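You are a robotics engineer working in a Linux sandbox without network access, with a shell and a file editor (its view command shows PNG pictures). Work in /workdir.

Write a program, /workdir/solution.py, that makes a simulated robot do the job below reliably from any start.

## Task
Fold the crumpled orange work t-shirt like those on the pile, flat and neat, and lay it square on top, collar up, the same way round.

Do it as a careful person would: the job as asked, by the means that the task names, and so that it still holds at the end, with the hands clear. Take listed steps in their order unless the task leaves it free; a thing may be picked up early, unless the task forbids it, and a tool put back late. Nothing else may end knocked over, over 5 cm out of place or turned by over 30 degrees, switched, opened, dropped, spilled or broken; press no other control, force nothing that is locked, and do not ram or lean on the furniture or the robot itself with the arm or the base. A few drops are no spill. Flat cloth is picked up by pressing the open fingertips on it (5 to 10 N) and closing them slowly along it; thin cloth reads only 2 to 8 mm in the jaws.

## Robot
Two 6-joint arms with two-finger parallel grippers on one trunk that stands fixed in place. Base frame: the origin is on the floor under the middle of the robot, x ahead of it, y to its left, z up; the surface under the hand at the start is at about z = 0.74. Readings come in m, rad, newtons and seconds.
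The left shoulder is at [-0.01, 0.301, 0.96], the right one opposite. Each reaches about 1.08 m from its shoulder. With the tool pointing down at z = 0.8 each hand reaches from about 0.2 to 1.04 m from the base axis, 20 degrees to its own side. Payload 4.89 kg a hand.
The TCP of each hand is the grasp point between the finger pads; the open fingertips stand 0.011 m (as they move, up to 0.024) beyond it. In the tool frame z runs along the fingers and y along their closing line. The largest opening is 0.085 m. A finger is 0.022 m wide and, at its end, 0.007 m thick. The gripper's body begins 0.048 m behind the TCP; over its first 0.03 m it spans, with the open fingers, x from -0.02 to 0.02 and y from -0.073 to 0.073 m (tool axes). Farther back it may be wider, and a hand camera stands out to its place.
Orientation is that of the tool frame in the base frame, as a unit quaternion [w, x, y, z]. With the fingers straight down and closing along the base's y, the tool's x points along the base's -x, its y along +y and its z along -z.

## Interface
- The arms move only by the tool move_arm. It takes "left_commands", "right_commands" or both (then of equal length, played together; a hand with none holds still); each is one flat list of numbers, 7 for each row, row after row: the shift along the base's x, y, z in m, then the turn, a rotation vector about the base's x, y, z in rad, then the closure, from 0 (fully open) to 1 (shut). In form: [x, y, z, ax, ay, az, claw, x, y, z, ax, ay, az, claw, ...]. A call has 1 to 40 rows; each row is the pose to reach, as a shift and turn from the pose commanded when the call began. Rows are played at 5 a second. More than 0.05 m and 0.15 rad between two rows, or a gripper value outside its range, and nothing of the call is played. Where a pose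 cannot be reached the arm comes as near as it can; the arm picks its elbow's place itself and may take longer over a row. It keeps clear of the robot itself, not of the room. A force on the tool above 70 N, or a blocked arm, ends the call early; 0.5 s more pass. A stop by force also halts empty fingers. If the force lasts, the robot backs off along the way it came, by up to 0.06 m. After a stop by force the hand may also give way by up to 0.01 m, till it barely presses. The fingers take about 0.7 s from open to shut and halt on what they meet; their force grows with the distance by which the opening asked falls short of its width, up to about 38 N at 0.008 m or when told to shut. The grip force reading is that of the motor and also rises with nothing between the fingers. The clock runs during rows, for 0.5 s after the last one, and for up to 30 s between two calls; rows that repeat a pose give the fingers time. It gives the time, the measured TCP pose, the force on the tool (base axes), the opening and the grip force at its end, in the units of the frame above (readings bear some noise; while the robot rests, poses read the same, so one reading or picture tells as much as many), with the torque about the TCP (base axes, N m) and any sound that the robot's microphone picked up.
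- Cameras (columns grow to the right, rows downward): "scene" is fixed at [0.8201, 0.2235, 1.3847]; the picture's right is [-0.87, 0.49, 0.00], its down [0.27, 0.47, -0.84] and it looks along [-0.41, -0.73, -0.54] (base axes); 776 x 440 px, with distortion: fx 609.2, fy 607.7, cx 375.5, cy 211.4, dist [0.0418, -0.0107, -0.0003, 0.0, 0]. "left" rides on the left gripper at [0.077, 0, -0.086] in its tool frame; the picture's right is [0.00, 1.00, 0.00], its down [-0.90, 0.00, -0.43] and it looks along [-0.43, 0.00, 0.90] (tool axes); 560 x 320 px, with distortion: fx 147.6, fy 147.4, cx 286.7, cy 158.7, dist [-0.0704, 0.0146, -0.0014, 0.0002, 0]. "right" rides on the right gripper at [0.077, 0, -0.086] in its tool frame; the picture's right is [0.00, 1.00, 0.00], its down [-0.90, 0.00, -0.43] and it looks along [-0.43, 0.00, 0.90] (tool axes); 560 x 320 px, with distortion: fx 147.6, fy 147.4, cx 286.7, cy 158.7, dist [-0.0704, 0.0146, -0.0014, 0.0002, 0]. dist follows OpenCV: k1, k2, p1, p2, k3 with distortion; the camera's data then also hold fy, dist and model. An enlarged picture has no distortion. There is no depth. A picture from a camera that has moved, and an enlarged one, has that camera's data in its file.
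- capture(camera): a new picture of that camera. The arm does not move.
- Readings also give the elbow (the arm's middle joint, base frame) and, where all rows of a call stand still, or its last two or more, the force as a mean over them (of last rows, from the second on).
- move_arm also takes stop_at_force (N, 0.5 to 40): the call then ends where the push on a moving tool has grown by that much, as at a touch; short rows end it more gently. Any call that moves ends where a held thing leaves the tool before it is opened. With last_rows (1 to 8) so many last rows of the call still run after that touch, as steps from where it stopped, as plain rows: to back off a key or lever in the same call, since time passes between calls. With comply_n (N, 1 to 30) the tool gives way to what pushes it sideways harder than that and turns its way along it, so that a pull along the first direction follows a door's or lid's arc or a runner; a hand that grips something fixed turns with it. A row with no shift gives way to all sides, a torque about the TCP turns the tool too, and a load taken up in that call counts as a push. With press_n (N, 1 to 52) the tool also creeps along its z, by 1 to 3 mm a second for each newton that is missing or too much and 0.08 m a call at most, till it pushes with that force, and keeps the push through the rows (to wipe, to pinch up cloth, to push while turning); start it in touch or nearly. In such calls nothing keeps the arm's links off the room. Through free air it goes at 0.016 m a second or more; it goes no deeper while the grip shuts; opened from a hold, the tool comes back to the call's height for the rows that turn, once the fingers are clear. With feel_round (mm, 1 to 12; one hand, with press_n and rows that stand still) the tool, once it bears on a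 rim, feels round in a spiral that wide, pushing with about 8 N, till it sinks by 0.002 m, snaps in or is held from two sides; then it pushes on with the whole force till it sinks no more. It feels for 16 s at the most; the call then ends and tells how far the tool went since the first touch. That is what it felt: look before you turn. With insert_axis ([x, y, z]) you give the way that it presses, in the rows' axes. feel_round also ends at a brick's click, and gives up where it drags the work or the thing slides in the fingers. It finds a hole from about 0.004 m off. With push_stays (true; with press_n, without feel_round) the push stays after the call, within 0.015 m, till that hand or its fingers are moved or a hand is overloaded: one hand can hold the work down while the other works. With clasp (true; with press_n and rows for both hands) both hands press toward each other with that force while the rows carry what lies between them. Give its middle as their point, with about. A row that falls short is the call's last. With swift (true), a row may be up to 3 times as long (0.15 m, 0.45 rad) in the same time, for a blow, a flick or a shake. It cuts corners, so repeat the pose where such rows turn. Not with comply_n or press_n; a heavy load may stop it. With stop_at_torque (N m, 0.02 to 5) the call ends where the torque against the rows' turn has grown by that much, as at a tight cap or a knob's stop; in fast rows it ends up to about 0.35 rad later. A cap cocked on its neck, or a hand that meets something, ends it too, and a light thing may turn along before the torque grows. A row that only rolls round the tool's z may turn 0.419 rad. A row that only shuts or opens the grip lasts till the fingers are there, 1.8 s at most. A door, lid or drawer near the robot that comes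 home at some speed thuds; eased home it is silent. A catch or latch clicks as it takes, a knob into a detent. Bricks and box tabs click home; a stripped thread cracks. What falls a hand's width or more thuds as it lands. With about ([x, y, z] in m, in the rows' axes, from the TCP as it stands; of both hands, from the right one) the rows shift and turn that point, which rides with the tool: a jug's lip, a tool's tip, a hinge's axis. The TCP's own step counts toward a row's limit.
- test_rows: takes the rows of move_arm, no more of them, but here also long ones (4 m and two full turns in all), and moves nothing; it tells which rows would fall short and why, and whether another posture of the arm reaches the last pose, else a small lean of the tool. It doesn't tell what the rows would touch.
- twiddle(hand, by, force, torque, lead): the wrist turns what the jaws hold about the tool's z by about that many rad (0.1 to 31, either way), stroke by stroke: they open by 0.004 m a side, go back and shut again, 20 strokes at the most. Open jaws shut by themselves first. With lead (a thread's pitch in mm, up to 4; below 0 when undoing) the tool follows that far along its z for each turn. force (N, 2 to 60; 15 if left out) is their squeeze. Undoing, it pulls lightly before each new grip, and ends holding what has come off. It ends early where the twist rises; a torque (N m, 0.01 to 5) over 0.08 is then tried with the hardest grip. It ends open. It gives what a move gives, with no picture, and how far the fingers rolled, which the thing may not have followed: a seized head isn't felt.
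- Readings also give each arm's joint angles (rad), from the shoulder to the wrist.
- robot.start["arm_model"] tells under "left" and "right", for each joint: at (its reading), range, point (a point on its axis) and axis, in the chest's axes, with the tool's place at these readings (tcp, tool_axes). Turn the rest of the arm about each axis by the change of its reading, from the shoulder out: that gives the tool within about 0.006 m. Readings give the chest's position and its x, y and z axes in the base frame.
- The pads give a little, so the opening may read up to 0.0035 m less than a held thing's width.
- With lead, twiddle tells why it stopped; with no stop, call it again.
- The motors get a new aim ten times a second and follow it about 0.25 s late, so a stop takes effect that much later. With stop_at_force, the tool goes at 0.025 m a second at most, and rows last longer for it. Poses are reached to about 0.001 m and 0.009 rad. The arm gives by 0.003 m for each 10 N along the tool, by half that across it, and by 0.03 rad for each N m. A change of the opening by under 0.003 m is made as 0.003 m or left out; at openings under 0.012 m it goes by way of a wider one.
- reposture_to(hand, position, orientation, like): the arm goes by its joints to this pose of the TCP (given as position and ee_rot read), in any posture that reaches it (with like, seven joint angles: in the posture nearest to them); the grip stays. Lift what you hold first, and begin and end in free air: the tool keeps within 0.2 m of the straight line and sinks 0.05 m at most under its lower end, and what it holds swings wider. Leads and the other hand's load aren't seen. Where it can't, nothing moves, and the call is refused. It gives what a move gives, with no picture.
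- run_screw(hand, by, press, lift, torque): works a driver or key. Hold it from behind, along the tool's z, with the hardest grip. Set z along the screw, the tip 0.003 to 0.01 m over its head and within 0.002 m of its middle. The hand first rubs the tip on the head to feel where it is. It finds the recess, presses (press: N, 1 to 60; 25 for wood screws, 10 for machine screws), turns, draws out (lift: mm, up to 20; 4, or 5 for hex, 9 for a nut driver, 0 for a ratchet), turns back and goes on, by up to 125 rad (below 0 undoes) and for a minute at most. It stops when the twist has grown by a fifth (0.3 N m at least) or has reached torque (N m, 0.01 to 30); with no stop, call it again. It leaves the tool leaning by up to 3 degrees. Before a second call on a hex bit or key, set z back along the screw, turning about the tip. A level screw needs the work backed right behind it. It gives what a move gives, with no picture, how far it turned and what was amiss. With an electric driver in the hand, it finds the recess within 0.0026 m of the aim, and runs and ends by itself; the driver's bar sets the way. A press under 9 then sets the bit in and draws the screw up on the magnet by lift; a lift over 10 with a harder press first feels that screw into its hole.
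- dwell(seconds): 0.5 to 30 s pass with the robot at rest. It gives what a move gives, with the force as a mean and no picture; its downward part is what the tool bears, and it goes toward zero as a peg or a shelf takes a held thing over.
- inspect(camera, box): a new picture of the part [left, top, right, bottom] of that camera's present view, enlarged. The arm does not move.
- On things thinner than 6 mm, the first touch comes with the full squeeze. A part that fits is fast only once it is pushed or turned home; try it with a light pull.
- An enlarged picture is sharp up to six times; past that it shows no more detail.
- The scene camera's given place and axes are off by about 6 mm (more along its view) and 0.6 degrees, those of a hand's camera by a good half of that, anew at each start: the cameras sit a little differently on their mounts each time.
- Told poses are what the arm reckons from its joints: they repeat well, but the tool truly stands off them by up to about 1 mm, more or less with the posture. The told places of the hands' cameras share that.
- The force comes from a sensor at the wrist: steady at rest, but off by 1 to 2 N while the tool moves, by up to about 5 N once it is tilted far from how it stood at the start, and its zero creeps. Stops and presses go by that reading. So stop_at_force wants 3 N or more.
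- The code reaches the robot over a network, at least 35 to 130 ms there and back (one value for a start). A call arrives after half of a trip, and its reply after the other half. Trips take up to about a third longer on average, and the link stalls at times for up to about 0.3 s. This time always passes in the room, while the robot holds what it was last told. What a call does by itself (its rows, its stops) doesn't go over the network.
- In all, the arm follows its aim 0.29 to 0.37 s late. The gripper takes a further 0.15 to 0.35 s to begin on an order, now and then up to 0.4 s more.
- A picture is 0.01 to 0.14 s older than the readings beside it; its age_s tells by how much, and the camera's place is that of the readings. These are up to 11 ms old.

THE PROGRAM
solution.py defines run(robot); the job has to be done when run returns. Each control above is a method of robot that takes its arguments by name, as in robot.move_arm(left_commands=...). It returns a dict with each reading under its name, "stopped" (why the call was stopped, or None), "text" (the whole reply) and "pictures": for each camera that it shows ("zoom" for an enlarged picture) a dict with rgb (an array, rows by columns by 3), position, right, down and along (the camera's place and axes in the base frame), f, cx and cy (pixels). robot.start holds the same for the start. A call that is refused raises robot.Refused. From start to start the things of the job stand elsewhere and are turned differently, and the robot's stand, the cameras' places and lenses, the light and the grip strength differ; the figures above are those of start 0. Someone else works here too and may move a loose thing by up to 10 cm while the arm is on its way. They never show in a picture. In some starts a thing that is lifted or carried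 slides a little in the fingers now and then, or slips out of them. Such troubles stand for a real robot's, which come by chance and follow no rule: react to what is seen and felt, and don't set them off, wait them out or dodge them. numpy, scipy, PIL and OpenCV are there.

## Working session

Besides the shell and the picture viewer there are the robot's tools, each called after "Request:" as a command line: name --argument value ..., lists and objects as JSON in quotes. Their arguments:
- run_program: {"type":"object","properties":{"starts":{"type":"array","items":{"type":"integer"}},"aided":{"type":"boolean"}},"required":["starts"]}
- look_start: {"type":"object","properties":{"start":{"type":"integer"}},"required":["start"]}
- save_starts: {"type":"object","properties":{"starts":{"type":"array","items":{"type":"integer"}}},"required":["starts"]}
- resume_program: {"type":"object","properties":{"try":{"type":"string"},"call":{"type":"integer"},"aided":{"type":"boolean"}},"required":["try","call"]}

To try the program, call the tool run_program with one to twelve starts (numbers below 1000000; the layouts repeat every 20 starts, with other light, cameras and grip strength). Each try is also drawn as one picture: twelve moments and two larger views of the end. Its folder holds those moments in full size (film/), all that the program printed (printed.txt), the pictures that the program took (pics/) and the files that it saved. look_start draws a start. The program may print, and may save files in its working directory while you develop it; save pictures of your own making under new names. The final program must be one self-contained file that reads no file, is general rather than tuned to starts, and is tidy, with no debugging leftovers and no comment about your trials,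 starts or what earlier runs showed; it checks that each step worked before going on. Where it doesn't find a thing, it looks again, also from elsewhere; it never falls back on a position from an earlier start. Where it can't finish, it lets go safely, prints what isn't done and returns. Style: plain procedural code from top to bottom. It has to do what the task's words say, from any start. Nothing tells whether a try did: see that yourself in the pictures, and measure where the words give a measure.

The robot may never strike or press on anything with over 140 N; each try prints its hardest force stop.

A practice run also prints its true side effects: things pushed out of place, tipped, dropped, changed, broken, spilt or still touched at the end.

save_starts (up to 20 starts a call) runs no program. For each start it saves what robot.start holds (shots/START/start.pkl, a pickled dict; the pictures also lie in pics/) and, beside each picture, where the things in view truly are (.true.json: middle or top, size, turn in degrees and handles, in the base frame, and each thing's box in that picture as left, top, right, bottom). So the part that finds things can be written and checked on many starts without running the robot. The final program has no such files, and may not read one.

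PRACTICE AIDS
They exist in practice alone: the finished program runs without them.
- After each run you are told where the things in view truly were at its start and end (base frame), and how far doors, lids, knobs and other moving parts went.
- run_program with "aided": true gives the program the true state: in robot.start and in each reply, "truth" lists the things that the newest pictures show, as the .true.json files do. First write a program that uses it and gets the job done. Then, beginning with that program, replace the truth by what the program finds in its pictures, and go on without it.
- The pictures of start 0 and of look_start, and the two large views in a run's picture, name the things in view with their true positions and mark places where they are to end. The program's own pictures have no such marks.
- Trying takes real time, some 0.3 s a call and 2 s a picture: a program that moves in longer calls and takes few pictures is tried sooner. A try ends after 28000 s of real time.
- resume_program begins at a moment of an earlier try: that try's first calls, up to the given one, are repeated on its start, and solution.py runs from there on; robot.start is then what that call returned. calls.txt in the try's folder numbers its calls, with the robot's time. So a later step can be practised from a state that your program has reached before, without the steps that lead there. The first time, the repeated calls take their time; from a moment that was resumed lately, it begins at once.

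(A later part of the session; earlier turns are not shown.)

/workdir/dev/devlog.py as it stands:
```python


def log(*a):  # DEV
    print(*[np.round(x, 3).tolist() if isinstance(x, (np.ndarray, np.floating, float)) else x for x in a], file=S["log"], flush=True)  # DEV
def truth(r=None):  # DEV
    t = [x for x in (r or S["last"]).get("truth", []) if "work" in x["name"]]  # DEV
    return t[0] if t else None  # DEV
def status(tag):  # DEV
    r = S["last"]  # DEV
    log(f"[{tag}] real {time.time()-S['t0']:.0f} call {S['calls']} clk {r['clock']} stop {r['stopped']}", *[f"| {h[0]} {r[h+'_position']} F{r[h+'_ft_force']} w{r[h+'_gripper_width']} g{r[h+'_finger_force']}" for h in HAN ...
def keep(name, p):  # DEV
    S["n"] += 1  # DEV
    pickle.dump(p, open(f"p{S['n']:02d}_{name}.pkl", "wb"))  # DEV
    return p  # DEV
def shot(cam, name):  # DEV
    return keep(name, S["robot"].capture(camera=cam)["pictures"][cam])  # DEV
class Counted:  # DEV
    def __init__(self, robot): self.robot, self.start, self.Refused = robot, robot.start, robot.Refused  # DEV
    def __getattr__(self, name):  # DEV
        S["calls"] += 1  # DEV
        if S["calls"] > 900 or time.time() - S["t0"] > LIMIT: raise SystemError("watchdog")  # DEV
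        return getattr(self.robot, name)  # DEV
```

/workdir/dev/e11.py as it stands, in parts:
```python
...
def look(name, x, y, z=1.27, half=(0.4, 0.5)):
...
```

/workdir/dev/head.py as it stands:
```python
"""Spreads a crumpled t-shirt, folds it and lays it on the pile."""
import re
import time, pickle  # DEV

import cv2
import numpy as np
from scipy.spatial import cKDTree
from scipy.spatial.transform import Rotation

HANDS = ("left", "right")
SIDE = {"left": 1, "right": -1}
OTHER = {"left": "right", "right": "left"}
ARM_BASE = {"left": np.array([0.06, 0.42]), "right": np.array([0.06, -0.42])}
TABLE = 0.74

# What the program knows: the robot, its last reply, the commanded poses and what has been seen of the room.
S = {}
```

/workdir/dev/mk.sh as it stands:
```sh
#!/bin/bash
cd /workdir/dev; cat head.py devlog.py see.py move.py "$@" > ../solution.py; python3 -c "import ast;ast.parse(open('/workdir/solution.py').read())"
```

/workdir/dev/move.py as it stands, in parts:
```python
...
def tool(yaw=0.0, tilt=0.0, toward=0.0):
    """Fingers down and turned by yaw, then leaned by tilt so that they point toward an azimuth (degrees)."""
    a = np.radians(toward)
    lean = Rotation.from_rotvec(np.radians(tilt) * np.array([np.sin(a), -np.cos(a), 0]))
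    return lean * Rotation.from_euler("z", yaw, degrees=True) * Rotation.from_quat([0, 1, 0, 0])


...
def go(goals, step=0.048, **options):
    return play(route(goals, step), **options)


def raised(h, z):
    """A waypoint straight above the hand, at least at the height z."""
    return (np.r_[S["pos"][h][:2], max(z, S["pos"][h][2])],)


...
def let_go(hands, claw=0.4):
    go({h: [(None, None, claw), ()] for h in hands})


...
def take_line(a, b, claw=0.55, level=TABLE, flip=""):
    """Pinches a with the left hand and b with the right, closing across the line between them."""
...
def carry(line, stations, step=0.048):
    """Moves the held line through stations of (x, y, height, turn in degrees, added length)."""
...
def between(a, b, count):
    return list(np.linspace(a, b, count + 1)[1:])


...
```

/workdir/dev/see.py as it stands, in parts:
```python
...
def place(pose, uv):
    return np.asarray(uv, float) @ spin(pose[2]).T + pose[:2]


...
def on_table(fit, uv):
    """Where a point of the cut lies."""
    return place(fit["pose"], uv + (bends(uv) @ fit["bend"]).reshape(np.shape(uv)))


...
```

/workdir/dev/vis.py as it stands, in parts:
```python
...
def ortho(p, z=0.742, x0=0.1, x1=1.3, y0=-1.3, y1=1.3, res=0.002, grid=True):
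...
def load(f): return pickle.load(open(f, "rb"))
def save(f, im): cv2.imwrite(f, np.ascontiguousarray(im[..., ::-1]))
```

```bash
cd /workdir; cat dev/e11.py; echo ------; cat dev/e7.py
```

```text
LIMIT = 1000

def look(name, x, y, z=1.27, half=(0.4, 0.5)):
    h = "left" if y > 0.05 else "right"
    o = OTHER[h]
    go({h: [raised(h, 0.9), aim(h, [x + 0.02, y, z], 0, 0.0), ()], o: [raised(o, 0.9), ([0.42, SIDE[o] * 0.62, 1.15], tool())]})
    pic = S["robot"].capture(camera=h)["pictures"][h]
    u, v = project(pic, [[x + i * half[0], y + j * half[1], TABLE] for i in (-1, 1) for j in (-1, 1)])
    box = [int(max(0, u.min())), int(max(0, v.min())), int(min(559, u.max())), int(min(319, v.max()))]
    pic = keep(name, S["robot"].inspect(camera=h, box=box)["pictures"]["zoom"])
    status(name)
    view = top_view(pic, TABLE + 0.005)
    ring = [b for b in blobs(orange(view)) if b.mean(0)[1] > -0.3 or y < -0.2][0]
    fit = fit_shirt(ring)
    fit["print"] = print_area(view, fill(ring) & fill(on_table(fit, np.array([(-0.12, 0.4), (0.12, 0.4), (0.12, 0.56), (-0.12, 0.56)]))))
    log("fit", fit["pose"], fit["score"], fit["print"] * 1e4, area(ring))
    return fit, ring

def left_first(a, b):
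    return (a, b) if a[1] > b[1] else (b, a)



def run(robot):
    begin(robot)
    fit, ring = look("b", 0.62, 0.09)
    q = unplace(fit["pose"], ring)
    ends = []
    for s in (-1, 1):
        v = unplace(fit["pose"], on_table(fit, np.array([s * 0.24, 0.315])))[1]
        ends.append(place(fit["pose"], [s * ((s * q[np.abs(q[:, 1] - v) < 0.01, 0]).max() - 0.015), v]))
    line = take_line(*ends)
    lay(line, 0.37, 0.42 + 0.39, 0.42, 0.22, taut=0.02)
    fit, ring = look("h", 0.6, 0.22, 1.2, (0.32, 0.4))
    pose = fit["pose"]
    q = unplace(pose, ring)
    col = q[np.abs(q[:, 0] + 0.14) < 0.008, 1]
    a, b = place(pose, [-0.14, col.min() + 0.015]), on_table(fit, np.array([-0.14, 0.61]))
    x_end = col.min()
    log("len", q[np.abs(q[:, 0]) < 0.1, 1].min(), q[np.abs(q[:, 0]) < 0.1, 1].max())
    p = -0.25
    go({"right": [([0.57, -0.68, 0.95], tool(90), 0.0), ([0.57, -0.66, 0.757],)]})
    go({"right": [([0.57, p - 0.008 - 0.143 - 0.011, 0.757],), ()]}, step=0.015)
    status("pushed")
    go({"right": [([0.57, p - 0.2, 0.76],), ([0.57, p - 0.2, 0.95],)]})
    go({"right": [([0.42, 0.0, 1.0], tool())]})
    line = take_line(b, a, flip='left')
    W, z0 = 0.28, 0.779
    x = 0.57 - 0.186 + 0.015 + line["length"] / 2
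    low = np.array([*line["middle"], TABLE + 0.12, line["turn"], 0])
    mid = np.array([x, line["middle"][1] - 0.2, z0 + 0.53, -90, 0.012])
    first = np.array([x, p + 0.085, z0 + 0.51, -90, 0.012])
    carry(line, [low] + between(low, mid, 4) + between(mid, first + [0, 0, 0.02, 0, 0], 2) + [first] * 3)
    status("hanging"); shot("scene", "hang")
    back = np.array([x, p - W / 2 - 0.012, z0 + W + 0.01, -90, 0.012])
    carry(line, between(first, back, 4), step=0.035)
    status("half"); shot("scene", "hang")
    last = np.array([x, p + W / 2, z0 + 0.025, -90, 0])
    carry(line, between(back, last + [0, -0.02, 0.02, 0, 0.012], 4) + [last] * 2, step=0.03)
    status("down"); shot("scene", "hang")
    let_go(HANDS)
    go({h: [raised(h, 1.0)] for h in HANDS})
    look("f", 0.57, p, 1.15, (0.3, 0.3))
    shot("scene", "end")
------

LIMIT = 1000

def look(name, x, y, z=1.27, half=(0.4, 0.5)):
    h = "left" if y > 0.05 else "right"
    o = OTHER[h]
    go({h: [raised(h, 0.9), aim(h, [x + 0.02, y, z], 0, 0.0), ()], o: [raised(o, 0.9), ([0.42, SIDE[o] * 0.62, 1.15], tool())]})
    pic = S["robot"].capture(camera=h)["pictures"][h]
    u, v = project(pic, [[x + i * half[0], y + j * half[1], TABLE] for i in (-1, 1) for j in (-1, 1)])
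    box = [int(max(0, u.min())), int(max(0, v.min())), int(min(559, u.max())), int(min(319, v.max()))]
    pic = keep(name, S["robot"].inspect(camera=h, box=box)["pictures"]["zoom"])
    status(name)
    view = top_view(pic, TABLE + 0.005)
    ring = [b for b in blobs(orange(view)) if b.mean(0)[1] > -0.3][0]
    fit = fit_shirt(ring)
    fit["print"] = print_area(view, fill(ring) & fill(on_table(fit, np.array([(-0.12, 0.4), (0.12, 0.4), (0.12, 0.56), (-0.12, 0.56)]))))
    log("fit", fit["pose"], fit["score"], fit["print"] * 1e4, area(ring))
    return fit, ring

def left_first(a, b):
    return (a, b) if a[1] > b[1] else (b, a)

def run(robot):
    begin(robot)
    yw, xa = 0.09, 0.43
    near = lambda fit: min((-1, 1), key=lambda s: place(fit["pose"], [s, 0])[0])
    fit, ring = look("a", 0.62, yw)
    s = near(fit)
    line = take_line(*left_first(on_table(fit, np.array([s * 0.225, 0.02])), on_table(fit, np.array([s * 0.185, 0.598]))))
    lay(line, 0.56, 0.34, 0.92, yw, taut=0.025)
    fit, ring = look("b", 0.62, yw)
    s = near(fit)
    line = take_line(*left_first(on_table(fit, np.array([s * 0.143, 0.015])), on_table(fit, np.array([s * 0.143, 0.618]))))
    lay(line, 0.50, xa + 0.52, xa, yw, taut=0.028)
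    fit, ring = look("c", 0.62, yw)
    s = -near(fit)
    line = take_line(*left_first(on_table(fit, np.array([s * 0.143, 0.015])), on_table(fit, np.array([s * 0.143, 0.618]))))
    W = 0.286
    back = spin(np.radians(line["turn"])) @ [-1, 0]
    st = lambda d, z, more=0.025: (*(line["middle"] + back * d), TABLE + 0.024 + z, line["turn"], more)
    carry(line, [st(W * (1 - np.cos(a)) + 0.005, 0.97 * W * np.sin(a)) for a in np.radians([10, 25, 45, 65, 85, 85, 85])])
    status("up"); shot("scene", "hang")
    carry(line, [st(W - 0.04, 0.245), st(0.12, 0.125), st(0.025, 0.025), st(0, 0.01, 0), st(0, 0.01, 0)], step=0.03)
    let_go(HANDS)
    fit2, ring = look("d", 0.6, yw, 1.2)
    (cx, cy), (w, l), ang = cv2.minAreaRect(ring.astype(np.float32))
    log("strip", cx, cy, w, l, ang)
    pose = fit["pose"]
    q = unplace(pose, ring)
    v = q[:, 1].max() - 0.372
    band = q[np.abs(q[:, 1] - v) < 0.01]
    a, b = place(pose, [band[:, 0].min() + 0.015, v]), place(pose, [band[:, 0].max() - 0.015, v])
    line = take_line(a, b)
    lay(line, 0.372, 0.43 + 0.38, 0.43, 0.05, taut=0.004)
    look("e", 0.6, 0.05, 1.15, (0.3, 0.3))
```

```bash
cd /workdir; cat dev/e3.py; echo -----; cat dev/sheet.py dev/vis.py dev/t_fit.py; ls runs/014_start11 runs/014_start11/pics; cat runs/014_start11/log.txt
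```

```text
def tail(hand):
    t = shirt()
    pts = np.array(t["own_corners"] + t["corners"])
    d = np.linalg.norm(pts - S["pos"][hand], axis=1)
    p = pts[np.argmax(d)]
    u = (S["pos"][hand] - p)[:2]; u /= np.linalg.norm(u)
    return p[:2] + 0.025 * u

def run(robot):
    init(robot)
    c = np.array(shirt()["centre"])
    pile = [x for x in robot.start["truth"] if "folded" in x["name"]][0]["centre"]
    x0, yc = pile[0] - 0.27, pile[1] + 0.474
    xl = max(0.5, x0 + 0.2)
    go(left=[([c[0], c[1], 0.92], tool()), ([c[0], c[1], 0.835],)], right=[([0.5, -0.45, 1.15], tool())])
    go(left=[(None, None, 0.5), (None, None, 1.0), (None, None, 1.0)]); status("shut")
    go(left=[([c[0], c[1], 1.0],), ([xl, yc, 1.5], tool(0, 45, -30))]); status("lift")
    go(left=[([xl, yc, 1.28],), ([xl, yc + 0.45, 0.9], tool())], right=[(), ([xl + 0.05, yc - 0.1, 1.15], tool())]); status("lay")
    shot("right", "r1"); shot("scene", "s1")
    pinch({"right": (tail("left"), tool(90))})
    go(left=[(S["pos"]["left"] * [1, 1, 0] + [0, 0, 0.83],), (None, None, 0), (None, None, 0), (None, None, 0), ([0.5, 0.55, 1.15],)], right=[(S["pos"]["right"] + [0, 0, 0.03],)])
    go(right=[([xl, yc, 1.1], tool()), ([xl, yc + 0.1, 1.68], tool(0, 75, 45))]); status("lift2")
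    shot("scene", "s2"); shot("left", "l2")
    go(right=[([xl, yc + 0.1, 1.55],), ([xl, yc - 0.4, 1.1], tool(0, 20, 0))], left=[(), ([xl + 0.05, yc + 0.25, 1.15], tool())]); status("lay2")
    shot("left", "l3"); shot("scene", "s3")
    pinch({"left": (tail("right"), tool(-90))})
    go(left=[([xl, yc + 0.3, 1.1], tool()), ([0.7, yc + 0.5, 1.4], tool(0, 45, 0))], right=[([xl, yc - 0.35, 1.1],), ([0.7, yc - 0.3, 1.4], tool(0, 45, 0))]); status("both")
    shot("scene", "s4")
    xe = x0 + 0.05
    go(left=[([0.75, yc + 0.5, 1.2],), ([xe, yc + 0.5, 0.79], tool()), (None, None, 0), (None, None, 0), (None, None, 0), ([xl, 0.3, 1.3], tool(0, 10, 0))],
       right=[([0.75, yc - 0.3, 1.2],), ([xe, yc - 0.3, 0.79], tool()), (None, None, 0), (None, None, 0), (None, None, 0), ([xl, -0.2, 1.3], tool(0, 10, 0))]); status("laid")
    shot("left", "l5"); shot("right", "r5"); shot("scene", "s5")
-----
"""contact sheet of a run's pickles: top views for enlarged pictures, raw otherwise"""
import sys, glob, os
from vis import *
d = sorted(glob.glob(f"/workdir/runs/{sys.argv[1]}*"))[-1]
files = sorted(glob.glob(d + "/p[0-9]*_*.pkl"))
if len(sys.argv) > 2: files = [f for f in files if int(os.path.basename(f)[1:3]) in eval(sys.argv[2])]
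W, H = 530, 400
ims = []
for f in files:
    p = load(f)
    if "dist" in p: im = cv2.copyMakeBorder(cv2.resize(p["rgb"], (W, 301), interpolation=cv2.INTER_CUBIC), 50, 49, 0, 0, 0)
    else:
        c = p["position"] + p["along"] * (0.745 - p["position"][2]) / p["along"][2]
        res = float(np.clip(1.15 * (p["position"][2] - 0.745) / p["f"], 0.0012, 0.0024))
        im = ortho(p, x0=c[0] - res * 200, x1=c[0] + res * 201, y0=c[1] - res * 265, y1=c[1] + res * 266, res=res)[:H, :W].copy()
    cv2.putText(im, os.path.basename(f)[:-4], (40, H - 8), 0, 0.6, (255, 255, 255)); ims.append(im)
while len(ims) % 3: ims.append(ims[0] * 0)
save("/workdir/pics/o1.png", np.vstack([np.hstack(ims[i:i + 3]) for i in range(0, len(ims), 3)]))
import numpy as np, cv2, pickle
def project(p, P):
    d = np.asarray(P, float) - p["position"]
    z = d @ p["along"]; zz = np.where(z > 1e-3, z, 1e-3)
    x = d @ p["right"] / zz; y = d @ p["down"] / zz
    ok = z > 1e-3
    if "dist" in p:
        k1, k2, p1, p2, k3 = p["dist"]
        r2 = x * x + y * y
        ok = ok & (r2 < 6)
        g = 1 + k1 * r2 + k2 * r2 ** 2 + k3 * r2 ** 3
        x, y = x * g + 2 * p1 * x * y + p2 * (r2 + 2 * x * x), y * g + p1 * (r2 + 2 * y * y) + 2 * p2 * x * y
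    u = p["f"] * x + p["cx"]; v = p.get("fy", p["f"]) * y + p["cy"]
    return np.where(ok, u, -1e3), np.where(ok, v, -1e3)
def ortho(p, z=0.742, x0=0.1, x1=1.3, y0=-1.3, y1=1.3, res=0.002, grid=True):
    xs = np.arange(x1, x0, -res); ys = np.arange(y1, y0, -res)
    X, Y = np.meshgrid(xs, ys, indexing="ij")
    u, v = project(p, np.stack([X, Y, np.full_like(X, z)], -1))
    im = cv2.remap(np.ascontiguousarray(p["rgb"]), u.astype(np.float32), v.astype(np.float32), cv2.INTER_CUBIC)
    if grid:
        for x in np.arange(np.ceil(x0*10)/10, x1, 0.1):
            r = int(round((x1 - x) / res)); cv2.line(im, (0, r), (8, r), (0,255,255)); cv2.putText(im, f"{x:.1f}", (10, r+4), 0, 0.35, (0,255,255))
            for y in np.arange(np.ceil(y0*10)/10, y1, 0.1):
                cv2.circle(im, (int(round((y1 - y) / res)), r), 1, (0,255,255), -1)
        for y in np.arange(np.ceil(y0*10)/10, y1, 0.1):
            c = int(round((y1 - y) / res)); cv2.putText(im, f"{y:.1f}", (c-10, 10), 0, 0.35, (0,255,255))
    return im
def load(f): return pickle.load(open(f, "rb"))
def save(f, im): cv2.imwrite(f, np.ascontiguousarray(im[..., ::-1]))
import numpy as np, cv2, pickle, sys, time
from scipy.spatial import cKDTree
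exec(open('/workdir/dev/see.py').read())
out=[]
for f in sys.argv[1:]:
    pic=pickle.load(open('/workdir/runs/'+f+'.pkl','rb'))
    v=top_view(pic,0.745); bl=blobs(orange(v))
    bl=[b for b in bl if b.mean(0)[1]>-0.3]
    t=time.time(); fit=fit_shirt(bl[0]); t=time.time()-t
    im=v.astype(np.uint8).copy()
    I=lambda p: np.round(to_cell(p)).astype(np.int32)
    cv2.polylines(im,[I(bl[0])],True,(0,255,0))
    for p,s in zip(I(on_table(fit,CUT)),fit['shown']): cv2.circle(im,tuple(map(int,p)),1,(0,0,255) if s else (255,255,255),-1)
    pr=print_area(v,fill(bl[0])&fill(on_table(fit,np.array([(-0.12,0.4),(0.12,0.4),(0.12,0.56),(-0.12,0.56)]))))
    im=im[130:530,350:880].copy(); cv2.putText(im,f"{f} {fit['score']:.2f} b {np.sum(fit['bend']**2):.0f} pr {pr*1e4:.1f} A {area(bl[0]):.3f} t{t:.1f}",(5,15),0,0.5,(255,255,255)); out.append(im)
while len(out)%3: out.append(out[0]*0)
cv2.imwrite('/workdir/pics/o1.png',np.vstack([np.hstack(out[i:i+3]) for i in range(0,len(out),3)])[...,::-1])
runs/014_start11:
calls.txt
film
film.png
log.txt
p01_b.pkl
p02_h.pkl
p03_hang.pkl
p04_hang.pkl
p05_hang.pkl
p06_f.pkl
p07_end.pkl
pics
printed.txt
solution.py

runs/014_start11/pics:
072_left.json
072_left.png
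073_zoom.json
073_zoom.png
084_left.json
084_left.png
085_zoom.json
085_zoom.png
097_scene.json
097_scene.png
099_scene.json
099_scene.png
101_scene.json
101_scene.png
105_right.json
105_right.png
106_zoom.json
106_zoom.png
107_scene.json
107_scene.png
[b] real 3 call 4 clk 131.4 stop None | l [0.6392, 0.0902, 1.2946] F[0.5, -0.2, -0.1] w0.0847 g0.0 | r [0.4202, -0.6198, 1.15] F[-0.4, -0.4, -0.7] w0.0514 g0.1
fit [0.678, 0.386, 3.188] 2.006 8.32 0.311
take [0.891, 0.075] [0.475, 0.06] -87.944 [-177.944, 2.056]
[pre] real 11 call 6 clk 139.9 stop None | l [0.8896, 0.0747, 0.7697] F[-0.2, -0.4, 0.7] w0.0381 g0.2 | r [0.4749, 0.0606, 0.7682] F[0.4, -0.2, 0.3] w0.0352 g0.1
[pinched] real 55 call 7 clk 149.0 stop None | l [0.8909, 0.0746, 0.7683] F[-0.1, -0.9, 6.9] w0.007 g5.8 | r [0.4751, 0.0605, 0.7661] F[-0.4, -0.2, 7.0] w0.0037 g30.5
[hanging] real 78 call 8 clk 153.8 stop None | l [0.809, 0.4382, 1.1391] F[-0.4, -0.7, -0.1] w0.0044 g35.3 | r [0.8043, -0.0015, 1.1401] F[-0.3, 0.2, -1.3] w0.0037 g30.0
[down] real 100 call 9 clk 157.9 stop None | l [0.42, 0.429, 0.7743] F[2.3, 0.1, 6.0] w0.0044 g34.4 | r [0.4202, 0.0107, 0.7742] F[0.4, -0.9, 1.1] w0.0037 g30.1
[h] real 118 call 13 clk 165.3 stop None | l [0.6193, 0.2199, 1.2191] F[-0.4, -0.1, 0.0] w0.0851 g0.1 | r [0.419, -0.6207, 1.1463] F[-0.9, -0.3, 0.0] w0.0511 g0.0
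fit [0.088, 0.211, 4.773] 1.212 25.36 0.164
len 0.31 0.672
[pushed] real 124 call 15 clk 174.5 stop None | l [0.6194, 0.2199, 1.2189] F[-0.5, -0.1, 0.3] w0.0851 g0.1 | r [0.5691, -0.4118, 0.7536] F[-0.9, -1.7, 1.0] w0.0851 g0.1
take [0.691, 0.397] [0.415, 0.371] -84.636 [5.364, 5.364]
[pre] real 130 call 19 clk 183.8 stop None | l [0.6905, 0.3972, 0.7672] F[-1.2, -0.4, 8.7] w0.0385 g1.2 | r [0.4149, 0.3712, 0.7669] F[-1.6, -0.8, 5.2] w0.0389 g0.5
[pinched] real 179 call 20 clk 191.9 stop None | l [0.6911, 0.3973, 0.7688] F[0.3, 0.2, 7.2] w0.0081 g3.8 | r [0.4147, 0.3711, 0.7681] F[-0.9, 0.4, 6.9] w0.0041 g28.3
[hanging] real 211 call 21 clk 197.9 stop None | l [0.6716, -0.1562, 1.3059] F[-0.2, -0.8, -1.0] w0.0037 g29.4 | r [0.3924, -0.165, 1.3082] F[-0.5, -0.1, -1.5] w0.0037 g27.7
[half] real 232 call 23 clk 201.2 stop None | l [0.6708, -0.3888, 1.0836] F[0.3, -0.9, -1.2] w0.0037 g29.0 | r [0.3923, -0.4026, 1.0893] F[0.6, 0.0, -1.3] w0.0037 g27.1
[down] real 260 call 25 clk 205.7 stop None | l [0.6751, -0.1104, 0.8255] F[0.1, -0.8, 0.3] w0.0037 g27.9 | r [0.3982, -0.1106, 0.8241] F[-0.3, -1.1, 0.5] w0.0037 g26.8
[f] real 281 call 31 clk 214.1 stop None | l [0.4188, 0.6202, 1.1468] F[0.1, -0.5, 0.5] w0.0507 g0.0 | r [0.5892, -0.2497, 1.1696] F[-0.9, -0.3, -0.6] w0.0851 g0.1
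fit [0.08, -0.256, 4.721] 0.865 28.4 0.123
```

View /workdir/start0/pics/000_scene.png

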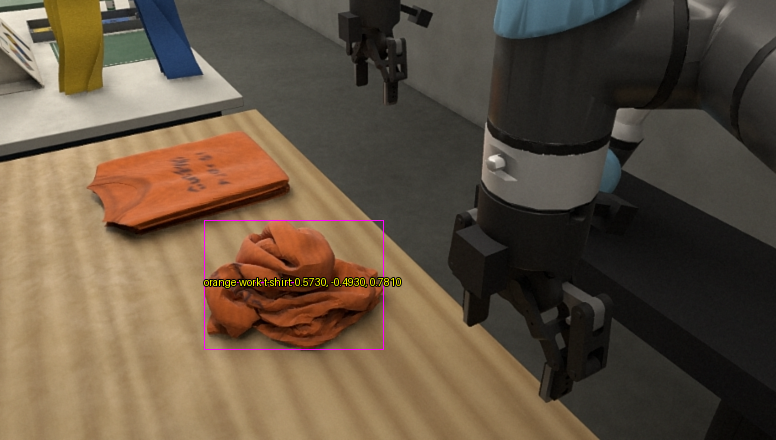

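```bash
cd /workdir/dev; cat > m1.py <<'E'
from vis import *
import sys
p=load(sys.argv[1]); cx,cy=float(sys.argv[2]),float(sys.argv[3])
im=ortho(p,z=0.795,x0=cx-0.28,x1=cx+0.28,y0=cy-0.25,y1=cy+0.25,res=0.0008)
def P(x,y): return (int((cy+0.25-y)/0.0008),int((cx+0.28-x)/0.0008))
cv2.rectangle(im,P(cx+0.186,cy+0.143),P(cx-0.186,cy-0.143),(0,0,255),1)
ims=[im]
if len(sys.argv)>4:
    s=load(sys.argv[4])["rgb"]; s=cv2.resize(s,(int(776*700/440),700)); ims.append(s[:im.shape[0]] if s.shape[0]>=im.shape[0] else cv2.copyMakeBorder(s,0,im.shape[0]-s.shape[0],0,0,0))
save('/workdir/pics/o2.png',np.hstack(ims))
E
python3 m1.py ../runs/014_start11/p06_f.pkl 0.567 -0.256 ../runs/014_start11/p07_end.pkl
```

```text
(no output)
```

View /workdir/pics/o2.png

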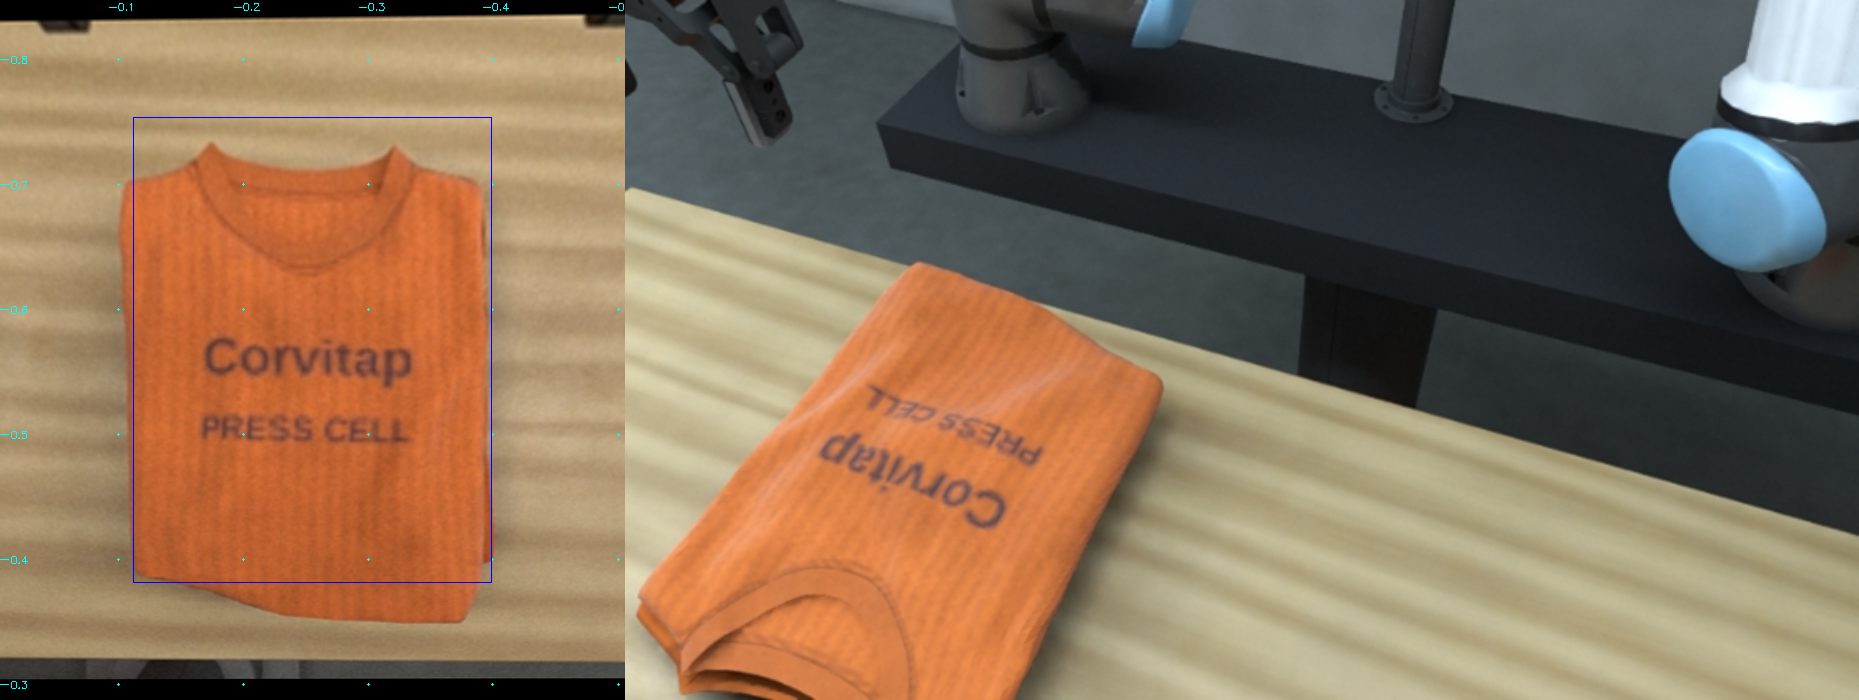

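```bash
cd /workdir/dev; python3 sheet.py 014 "range(1,7)"; cat ../runs/014_start11/printed.txt | head -30; ls ../runs/014_start11/film
```

```text
00_124s.png
01_131s.png
02_140s.png
03_149s.png
04_158s.png
05_170s.png
06_192s.png
07_198s.png
08_201s.png
09_206s.png
10_215s.png
11_215s.png
```

View /workdir/pics/o1.png

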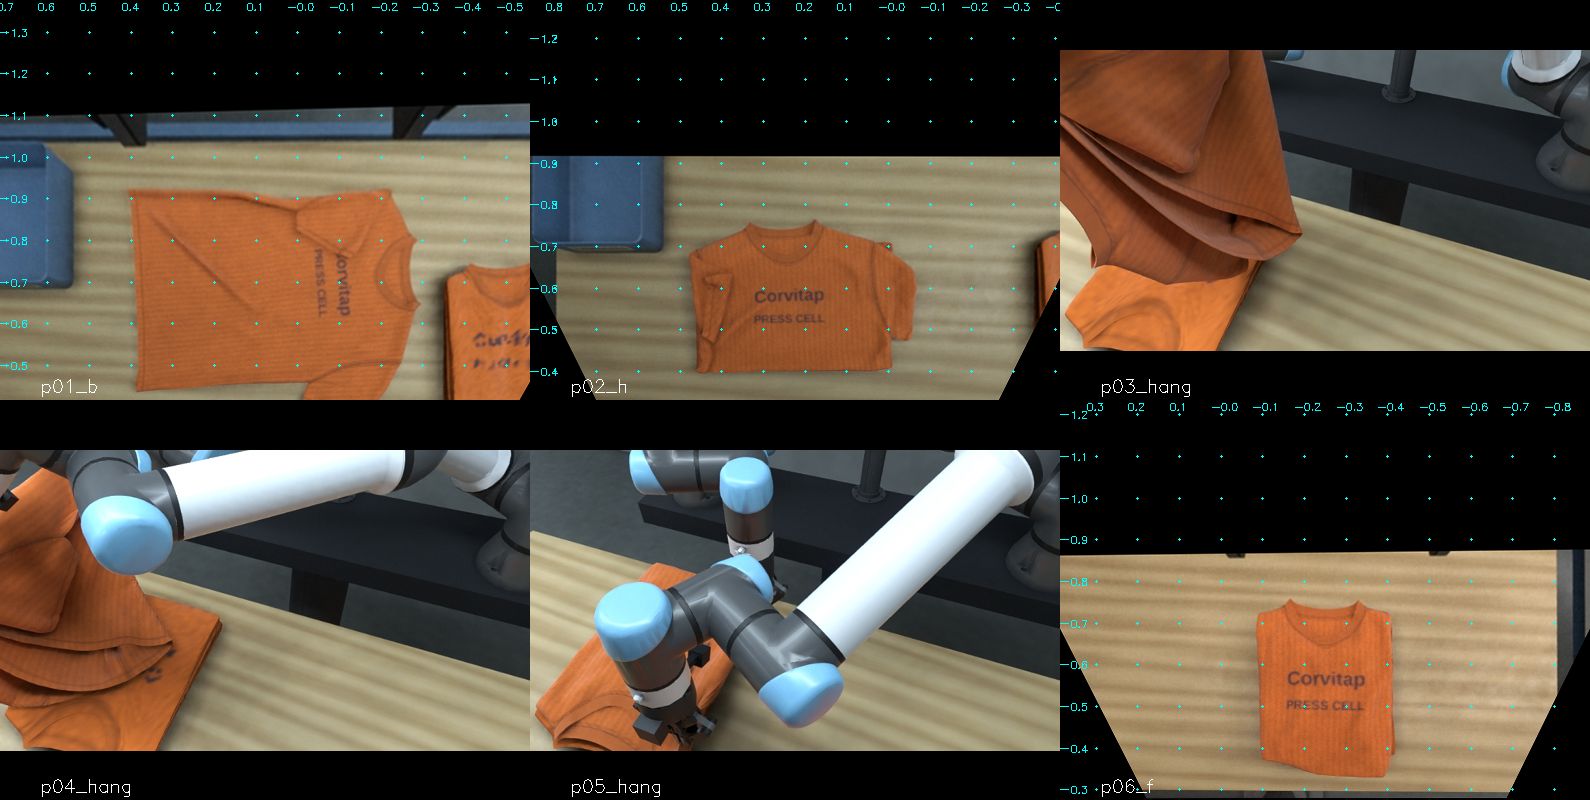

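```bash
cd /workdir/dev; python3 - <<'E'
s=open('e11.py').read()
i=s.index('    col = q[np.abs(q[:, 0] + 0.14)')
s=s[:i]+'''    col = q[np.abs(q[:, 0] - 0.14) < 0.008, 1]
    a, b = place(pose, [0.14, col.min() + 0.015]), on_table(fit, np.array([0.14, 0.61]))
    log("len", q[np.abs(q[:, 0]) < 0.1, 1].min(), q[np.abs(q[:, 0]) < 0.1, 1].max())
    p = -0.25
    go({"right": [([0.57, -0.68, 0.95], tool(90), 0.0), ([0.57, -0.66, 0.757],)]})
    go({"right": [([0.57, p - 0.008 - 0.143 - 0.011, 0.757],), ()]}, step=0.015)
    status("pushed")
    go({"right": [([0.57, p - 0.2, 0.76],), ([0.57, p - 0.2, 0.95],)]})
    go({"right": [([0.42, -0.1, 1.0], tool())]})
    line = take_line(b, a, flip='left')
    log(line)
    second(line)

def second(line):
    p = -0.256
    W, z0 = 0.28, 0.779
    x = 0.567 + 0.186 - 0.062 - line["length"] / 2
    st = lambda y, z, more=0.012: np.array([x, p + y, z0 + z, -90, more])
    low = np.array([*line["middle"], TABLE + 0.12, line["turn"], 0])
    mid = st(line["middle"][1] - p, 0.5)
    carry(line, [low] + between(low, mid, 4) + between(mid, st(-0.14, 0.53), 2) + [st(-0.14, 0.51)] * 2)
    status("hanging"); shot("scene", "hang")
    carry(line, between(st(-0.14, 0.51), st(0.06, 0.27), 3) + [st(0.225, 0.26)], step=0.03)
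    status("half"); shot("scene", "hang")
    carry(line, [st(0.15, 0.275)] + between(st(0.15, 0.275), st(-0.12, 0.045), 4) + [st(-0.14, 0.025, 0)] * 2, step=0.03)
    status("down"); shot("scene", "hang")
    let_go(HANDS)
    go({h: [raised(h, 1.0)] for h in HANDS})
    look("f", 0.6, p, 1.15, (0.3, 0.3))
    shot("scene", "end")
'''
open('e12.py','w').write(s)
E
./mk.sh e12.py
```

```text
(no output)
```

Request:
resume_program --try "runs/010_start11" --call 49

```text
start 11: the program ran to its end; ended at 214 s after 32 calls; force stops 0; side effects: shirt pile was pushed out of place; picture: runs/015_start11/film.png
truly, at the start (base frame, m): orange work t-shirt middle [0.579, -0.058, 0.781], its own corners (two of the hem, then the upper outer ends) [[0.441, -0.021, 0.742], [0.578, -0.039, 0.741], [0.497, -0.139, 0.743], [0.506, 0.018, 0.741]], the middle of its top edge [0.719, -0.06, 0.749], 13% lying open; folded orange t-shirt middle [0.57, -0.474, 0.769], turned -89.0 degrees; folded orange t-shirt middle [0.576, -0.482, 0.749], turned -91.0 degrees
truly, at the end (base frame, m): orange work t-shirt middle [0.579, -0.273, 0.791], its own corners (two of the hem, then the upper outer ends) [[0.751, -0.233, 0.782], [0.716, -0.326, 0.781], [0.609, -0.244, 0.791], [0.636, -0.329, 0.78]], the middle of its top edge [0.751, -0.269, 0.784], 28% lying open; folded orange t-shirt middle [0.565, -0.254, 0.769], turned -87.0 degrees; folded orange t-shirt middle [0.57, -0.258, 0.749], turned -90.0 degrees
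```

```bash
cd /workdir/dev; cat ../runs/015_start11/log.txt; python3 m1.py ../runs/015_start11/p06_f.pkl 0.567 -0.256 ../runs/015_start11/p07_end.pkl; python3 sheet.py 015 "range(3,6)"; tail -22 ../runs/015_start11/calls.txt | cut -c1-150
```

```text
[b] real 4 call 4 clk 131.4 stop None | l [0.6392, 0.0902, 1.2939] F[0.4, -0.2, -0.3] w0.0847 g0.0 | r [0.4202, -0.6198, 1.15] F[-0.1, 0.0, -0.6] w0.0514 g0.1
fit [0.678, 0.386, 3.189] 2.013 8.96 0.311
take [0.891, 0.074] [0.475, 0.06] -88.04 [-178.04, 1.96]
[pre] real 27 call 6 clk 140.1 stop None | l [0.8893, 0.0737, 0.7693] F[-0.2, 0.0, 0.3] w0.0381 g0.0 | r [0.4746, 0.0602, 0.7683] F[0.1, 0.4, 0.7] w0.0352 g0.1
[pinched] real 88 call 7 clk 145.1 stop None | l [0.8909, 0.073, 0.7683] F[1.1, -0.8, 6.7] w0.0044 g25.5 | r [0.4753, 0.0608, 0.7661] F[0.3, -0.5, 6.5] w0.0037 g29.5
[hanging] real 179 call 8 clk 149.8 stop None | l [0.8094, 0.4391, 1.1398] F[-0.9, -0.5, 0.0] w0.0037 g22.9 | r [0.8042, -0.0023, 1.1393] F[-0.7, -0.2, -0.8] w0.0037 g29.4
[down] real 218 call 9 clk 154.0 stop None | l [0.4199, 0.4302, 0.7755] F[2.3, 0.4, 7.6] w0.0041 g24.2 | r [0.4199, 0.0109, 0.7742] F[0.8, -0.6, 1.0] w0.0037 g29.2
[h] real 241 call 13 clk 161.2 stop None | l [0.6193, 0.221, 1.2195] F[-0.1, 0.1, 0.2] w0.0851 g0.0 | r [0.419, -0.6202, 1.1464] F[0.0, 0.0, -0.7] w0.0507 g0.1
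fit [0.093, 0.2, 4.788] 1.227 23.96 0.156
len 0.312 0.669
[pushed] real 247 call 15 clk 170.5 stop None | l [0.6193, 0.2211, 1.2195] F[0.5, -0.2, 0.3] w0.0851 g0.1 | r [0.5693, -0.4122, 0.7537] F[-1.4, -1.2, 0.5] w0.0851 g0.1
take [0.704, 0.094] [0.422, 0.085] -88.21 [1.79, 1.79]
[pre] real 255 call 19 clk 179.5 stop None | l [0.7032, 0.0937, 0.7674] F[-1.1, -0.3, 8.3] w0.0392 g1.5 | r [0.422, 0.0849, 0.7678] F[-2.4, -0.6, 7.9] w0.0389 g0.8
[pinched] real 302 call 20 clk 187.6 stop None | l [0.7036, 0.0941, 0.7695] F[-1.1, 0.3, 7.2] w0.0085 g5.1 | r [0.4223, 0.0847, 0.7684] F[0.3, 0.2, 7.7] w0.0019 g35.1
{'middle': array([0.56313996, 0.08914056]), 'turn': np.float64(-88.2101135473884), 'length': np.float64(0.28165781387084676), 'yaw': {'left': np.float64(90.0), 'right': np.float64(90.0)}}
[hanging] real 334 call 21 clk 194.4 stop None | l [0.6793, -0.3779, 1.2903] F[-1.1, -0.6, -1.7] w0.0044 g30.8 | r [0.4024, -0.3962, 1.3107] F[2.4, -0.5, -0.1] w0.0019 g34.9
[half] real 358 call 23 clk 199.1 stop None | l [0.6959, -0.0306, 1.0607] F[-1.2, -0.5, 0.0] w0.0041 g29.1 | r [0.4034, -0.032, 1.0607] F[1.6, -0.6, -0.5] w0.0019 g34.5
[down] real 391 call 25 clk 203.3 stop None | l [0.6823, -0.3847, 0.8224] F[0.7, 0.2, 1.1] w0.0041 g29.0 | r [0.4085, -0.3963, 0.8251] F[-0.8, -0.1, 0.2] w0.0019 g34.8
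[f] real 415 call 31 clk 212.7 stop None | l [0.4191, 0.6205, 1.1473] F[0.2, -0.8, 0.1] w0.0511 g0.1 | r [0.6195, -0.2564, 1.1715] F[-0.7, -0.5, -0.1] w0.0851 g0.1
fit [0.13, -0.142, 4.53] 0.721 22.28 0.12
60 161.2 s move_arm
61 161.4 s capture
62 161.5 s inspect
63 166.2 s move_arm
64 170.5 s move_arm
65 172.3 s move_arm
66 175.4 s move_arm
67 178.4 s move_arm
68 179.5 s move_arm
69 187.6 s move_arm
70 194.4 s move_arm
71 194.5 s capture
72 199.1 s move_arm
73 199.2 s capture
74 203.3 s move_arm
75 203.4 s capture
76 205.6 s move_arm
77 207.1 s move_arm
78 212.7 s move_arm
79 212.8 s capture
80 212.9 s inspect
81 213.5 s capture
```

View /workdir/pics/o2.png

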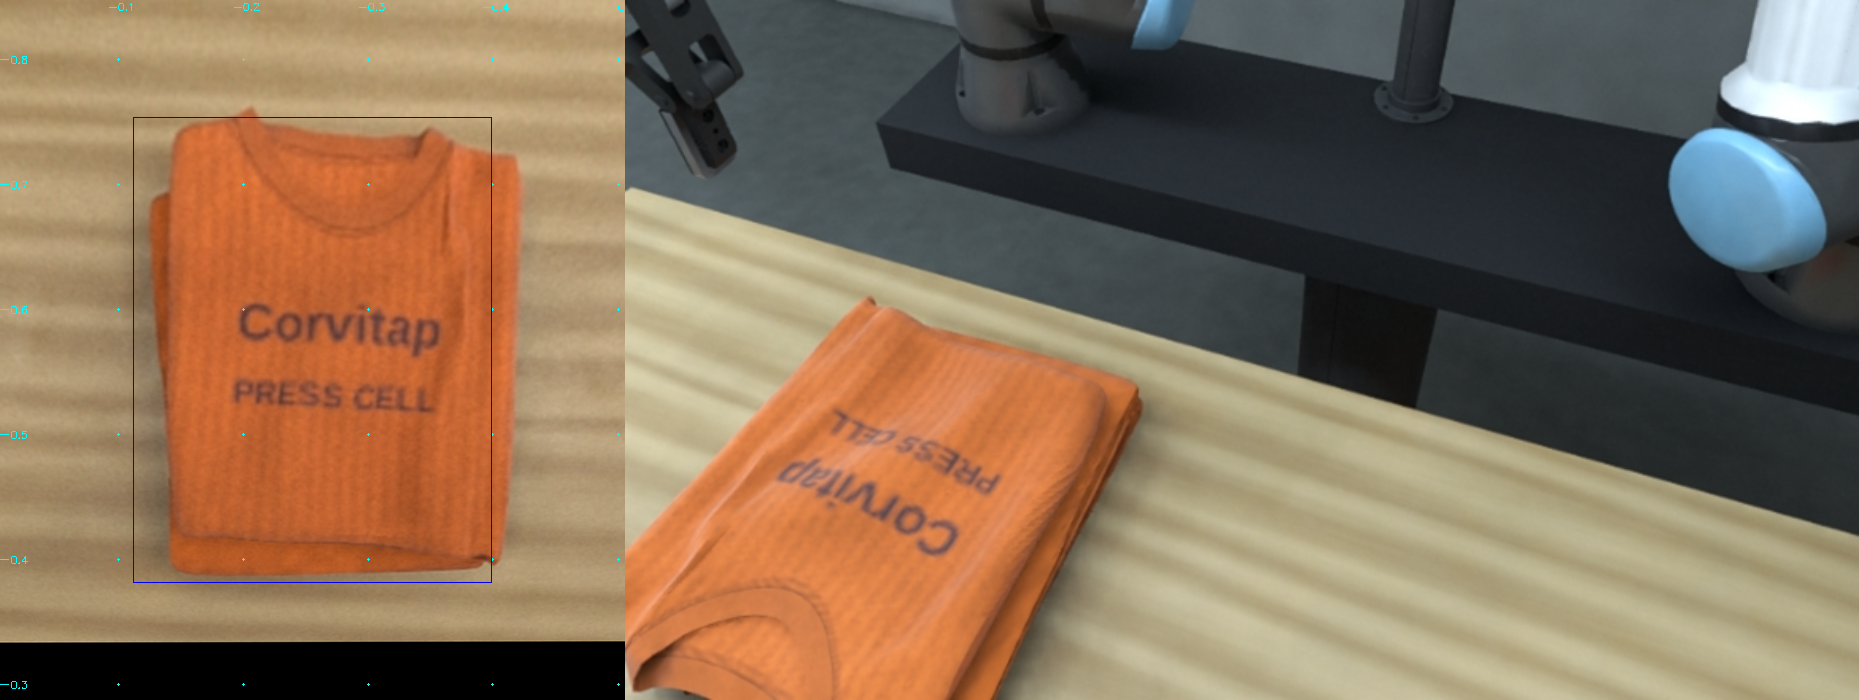

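View /workdir/pics/o1.png

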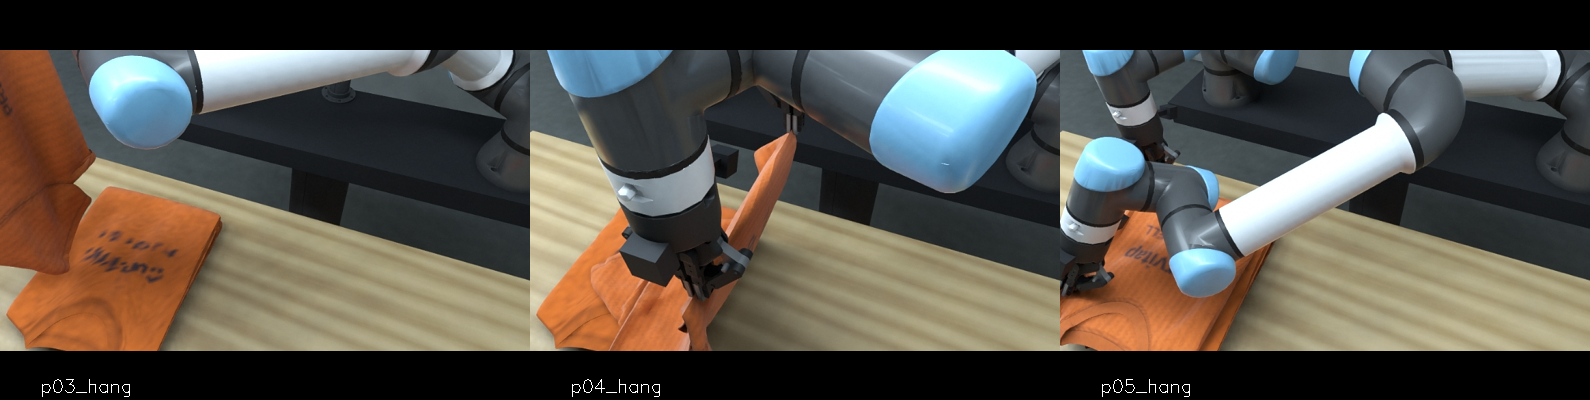

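```bash
cd /workdir/dev; ls ../runs/005_start11 ../runs/004_start11; cat ../runs/005_start11/log.txt 2>/dev/null | cut -c1-220; cat > o3.py <<'E'
from vis import *
import glob
rows=[]
for d in sorted(glob.glob('/workdir/runs/005_*')):
    ims=[]
    for k in ('r1','l3','l5'):
        f=glob.glob(d+f'/*{k}*.pkl')
        p=load(f[0])
        ims.append(ortho(p,x0=0.2,x1=1.1,y0=-0.7,y1=0.8,res=0.003))
    rows.append(np.hstack(ims))
save('/workdir/pics/o1.png',np.vstack(rows))
E
python3 o3.py
```

```text
../runs/004_start11:
film
film.png
pics
printed.txt
solution.py

../runs/005_start11:
calls.txt
film
film.png
l2.pkl
l3.pkl
l5.pkl
pics
printed.txt
r1.pkl
r5.pkl
s1.pkl
s2.pkl
s3.pkl
s4.pkl
s5.pkl
solution.py
```

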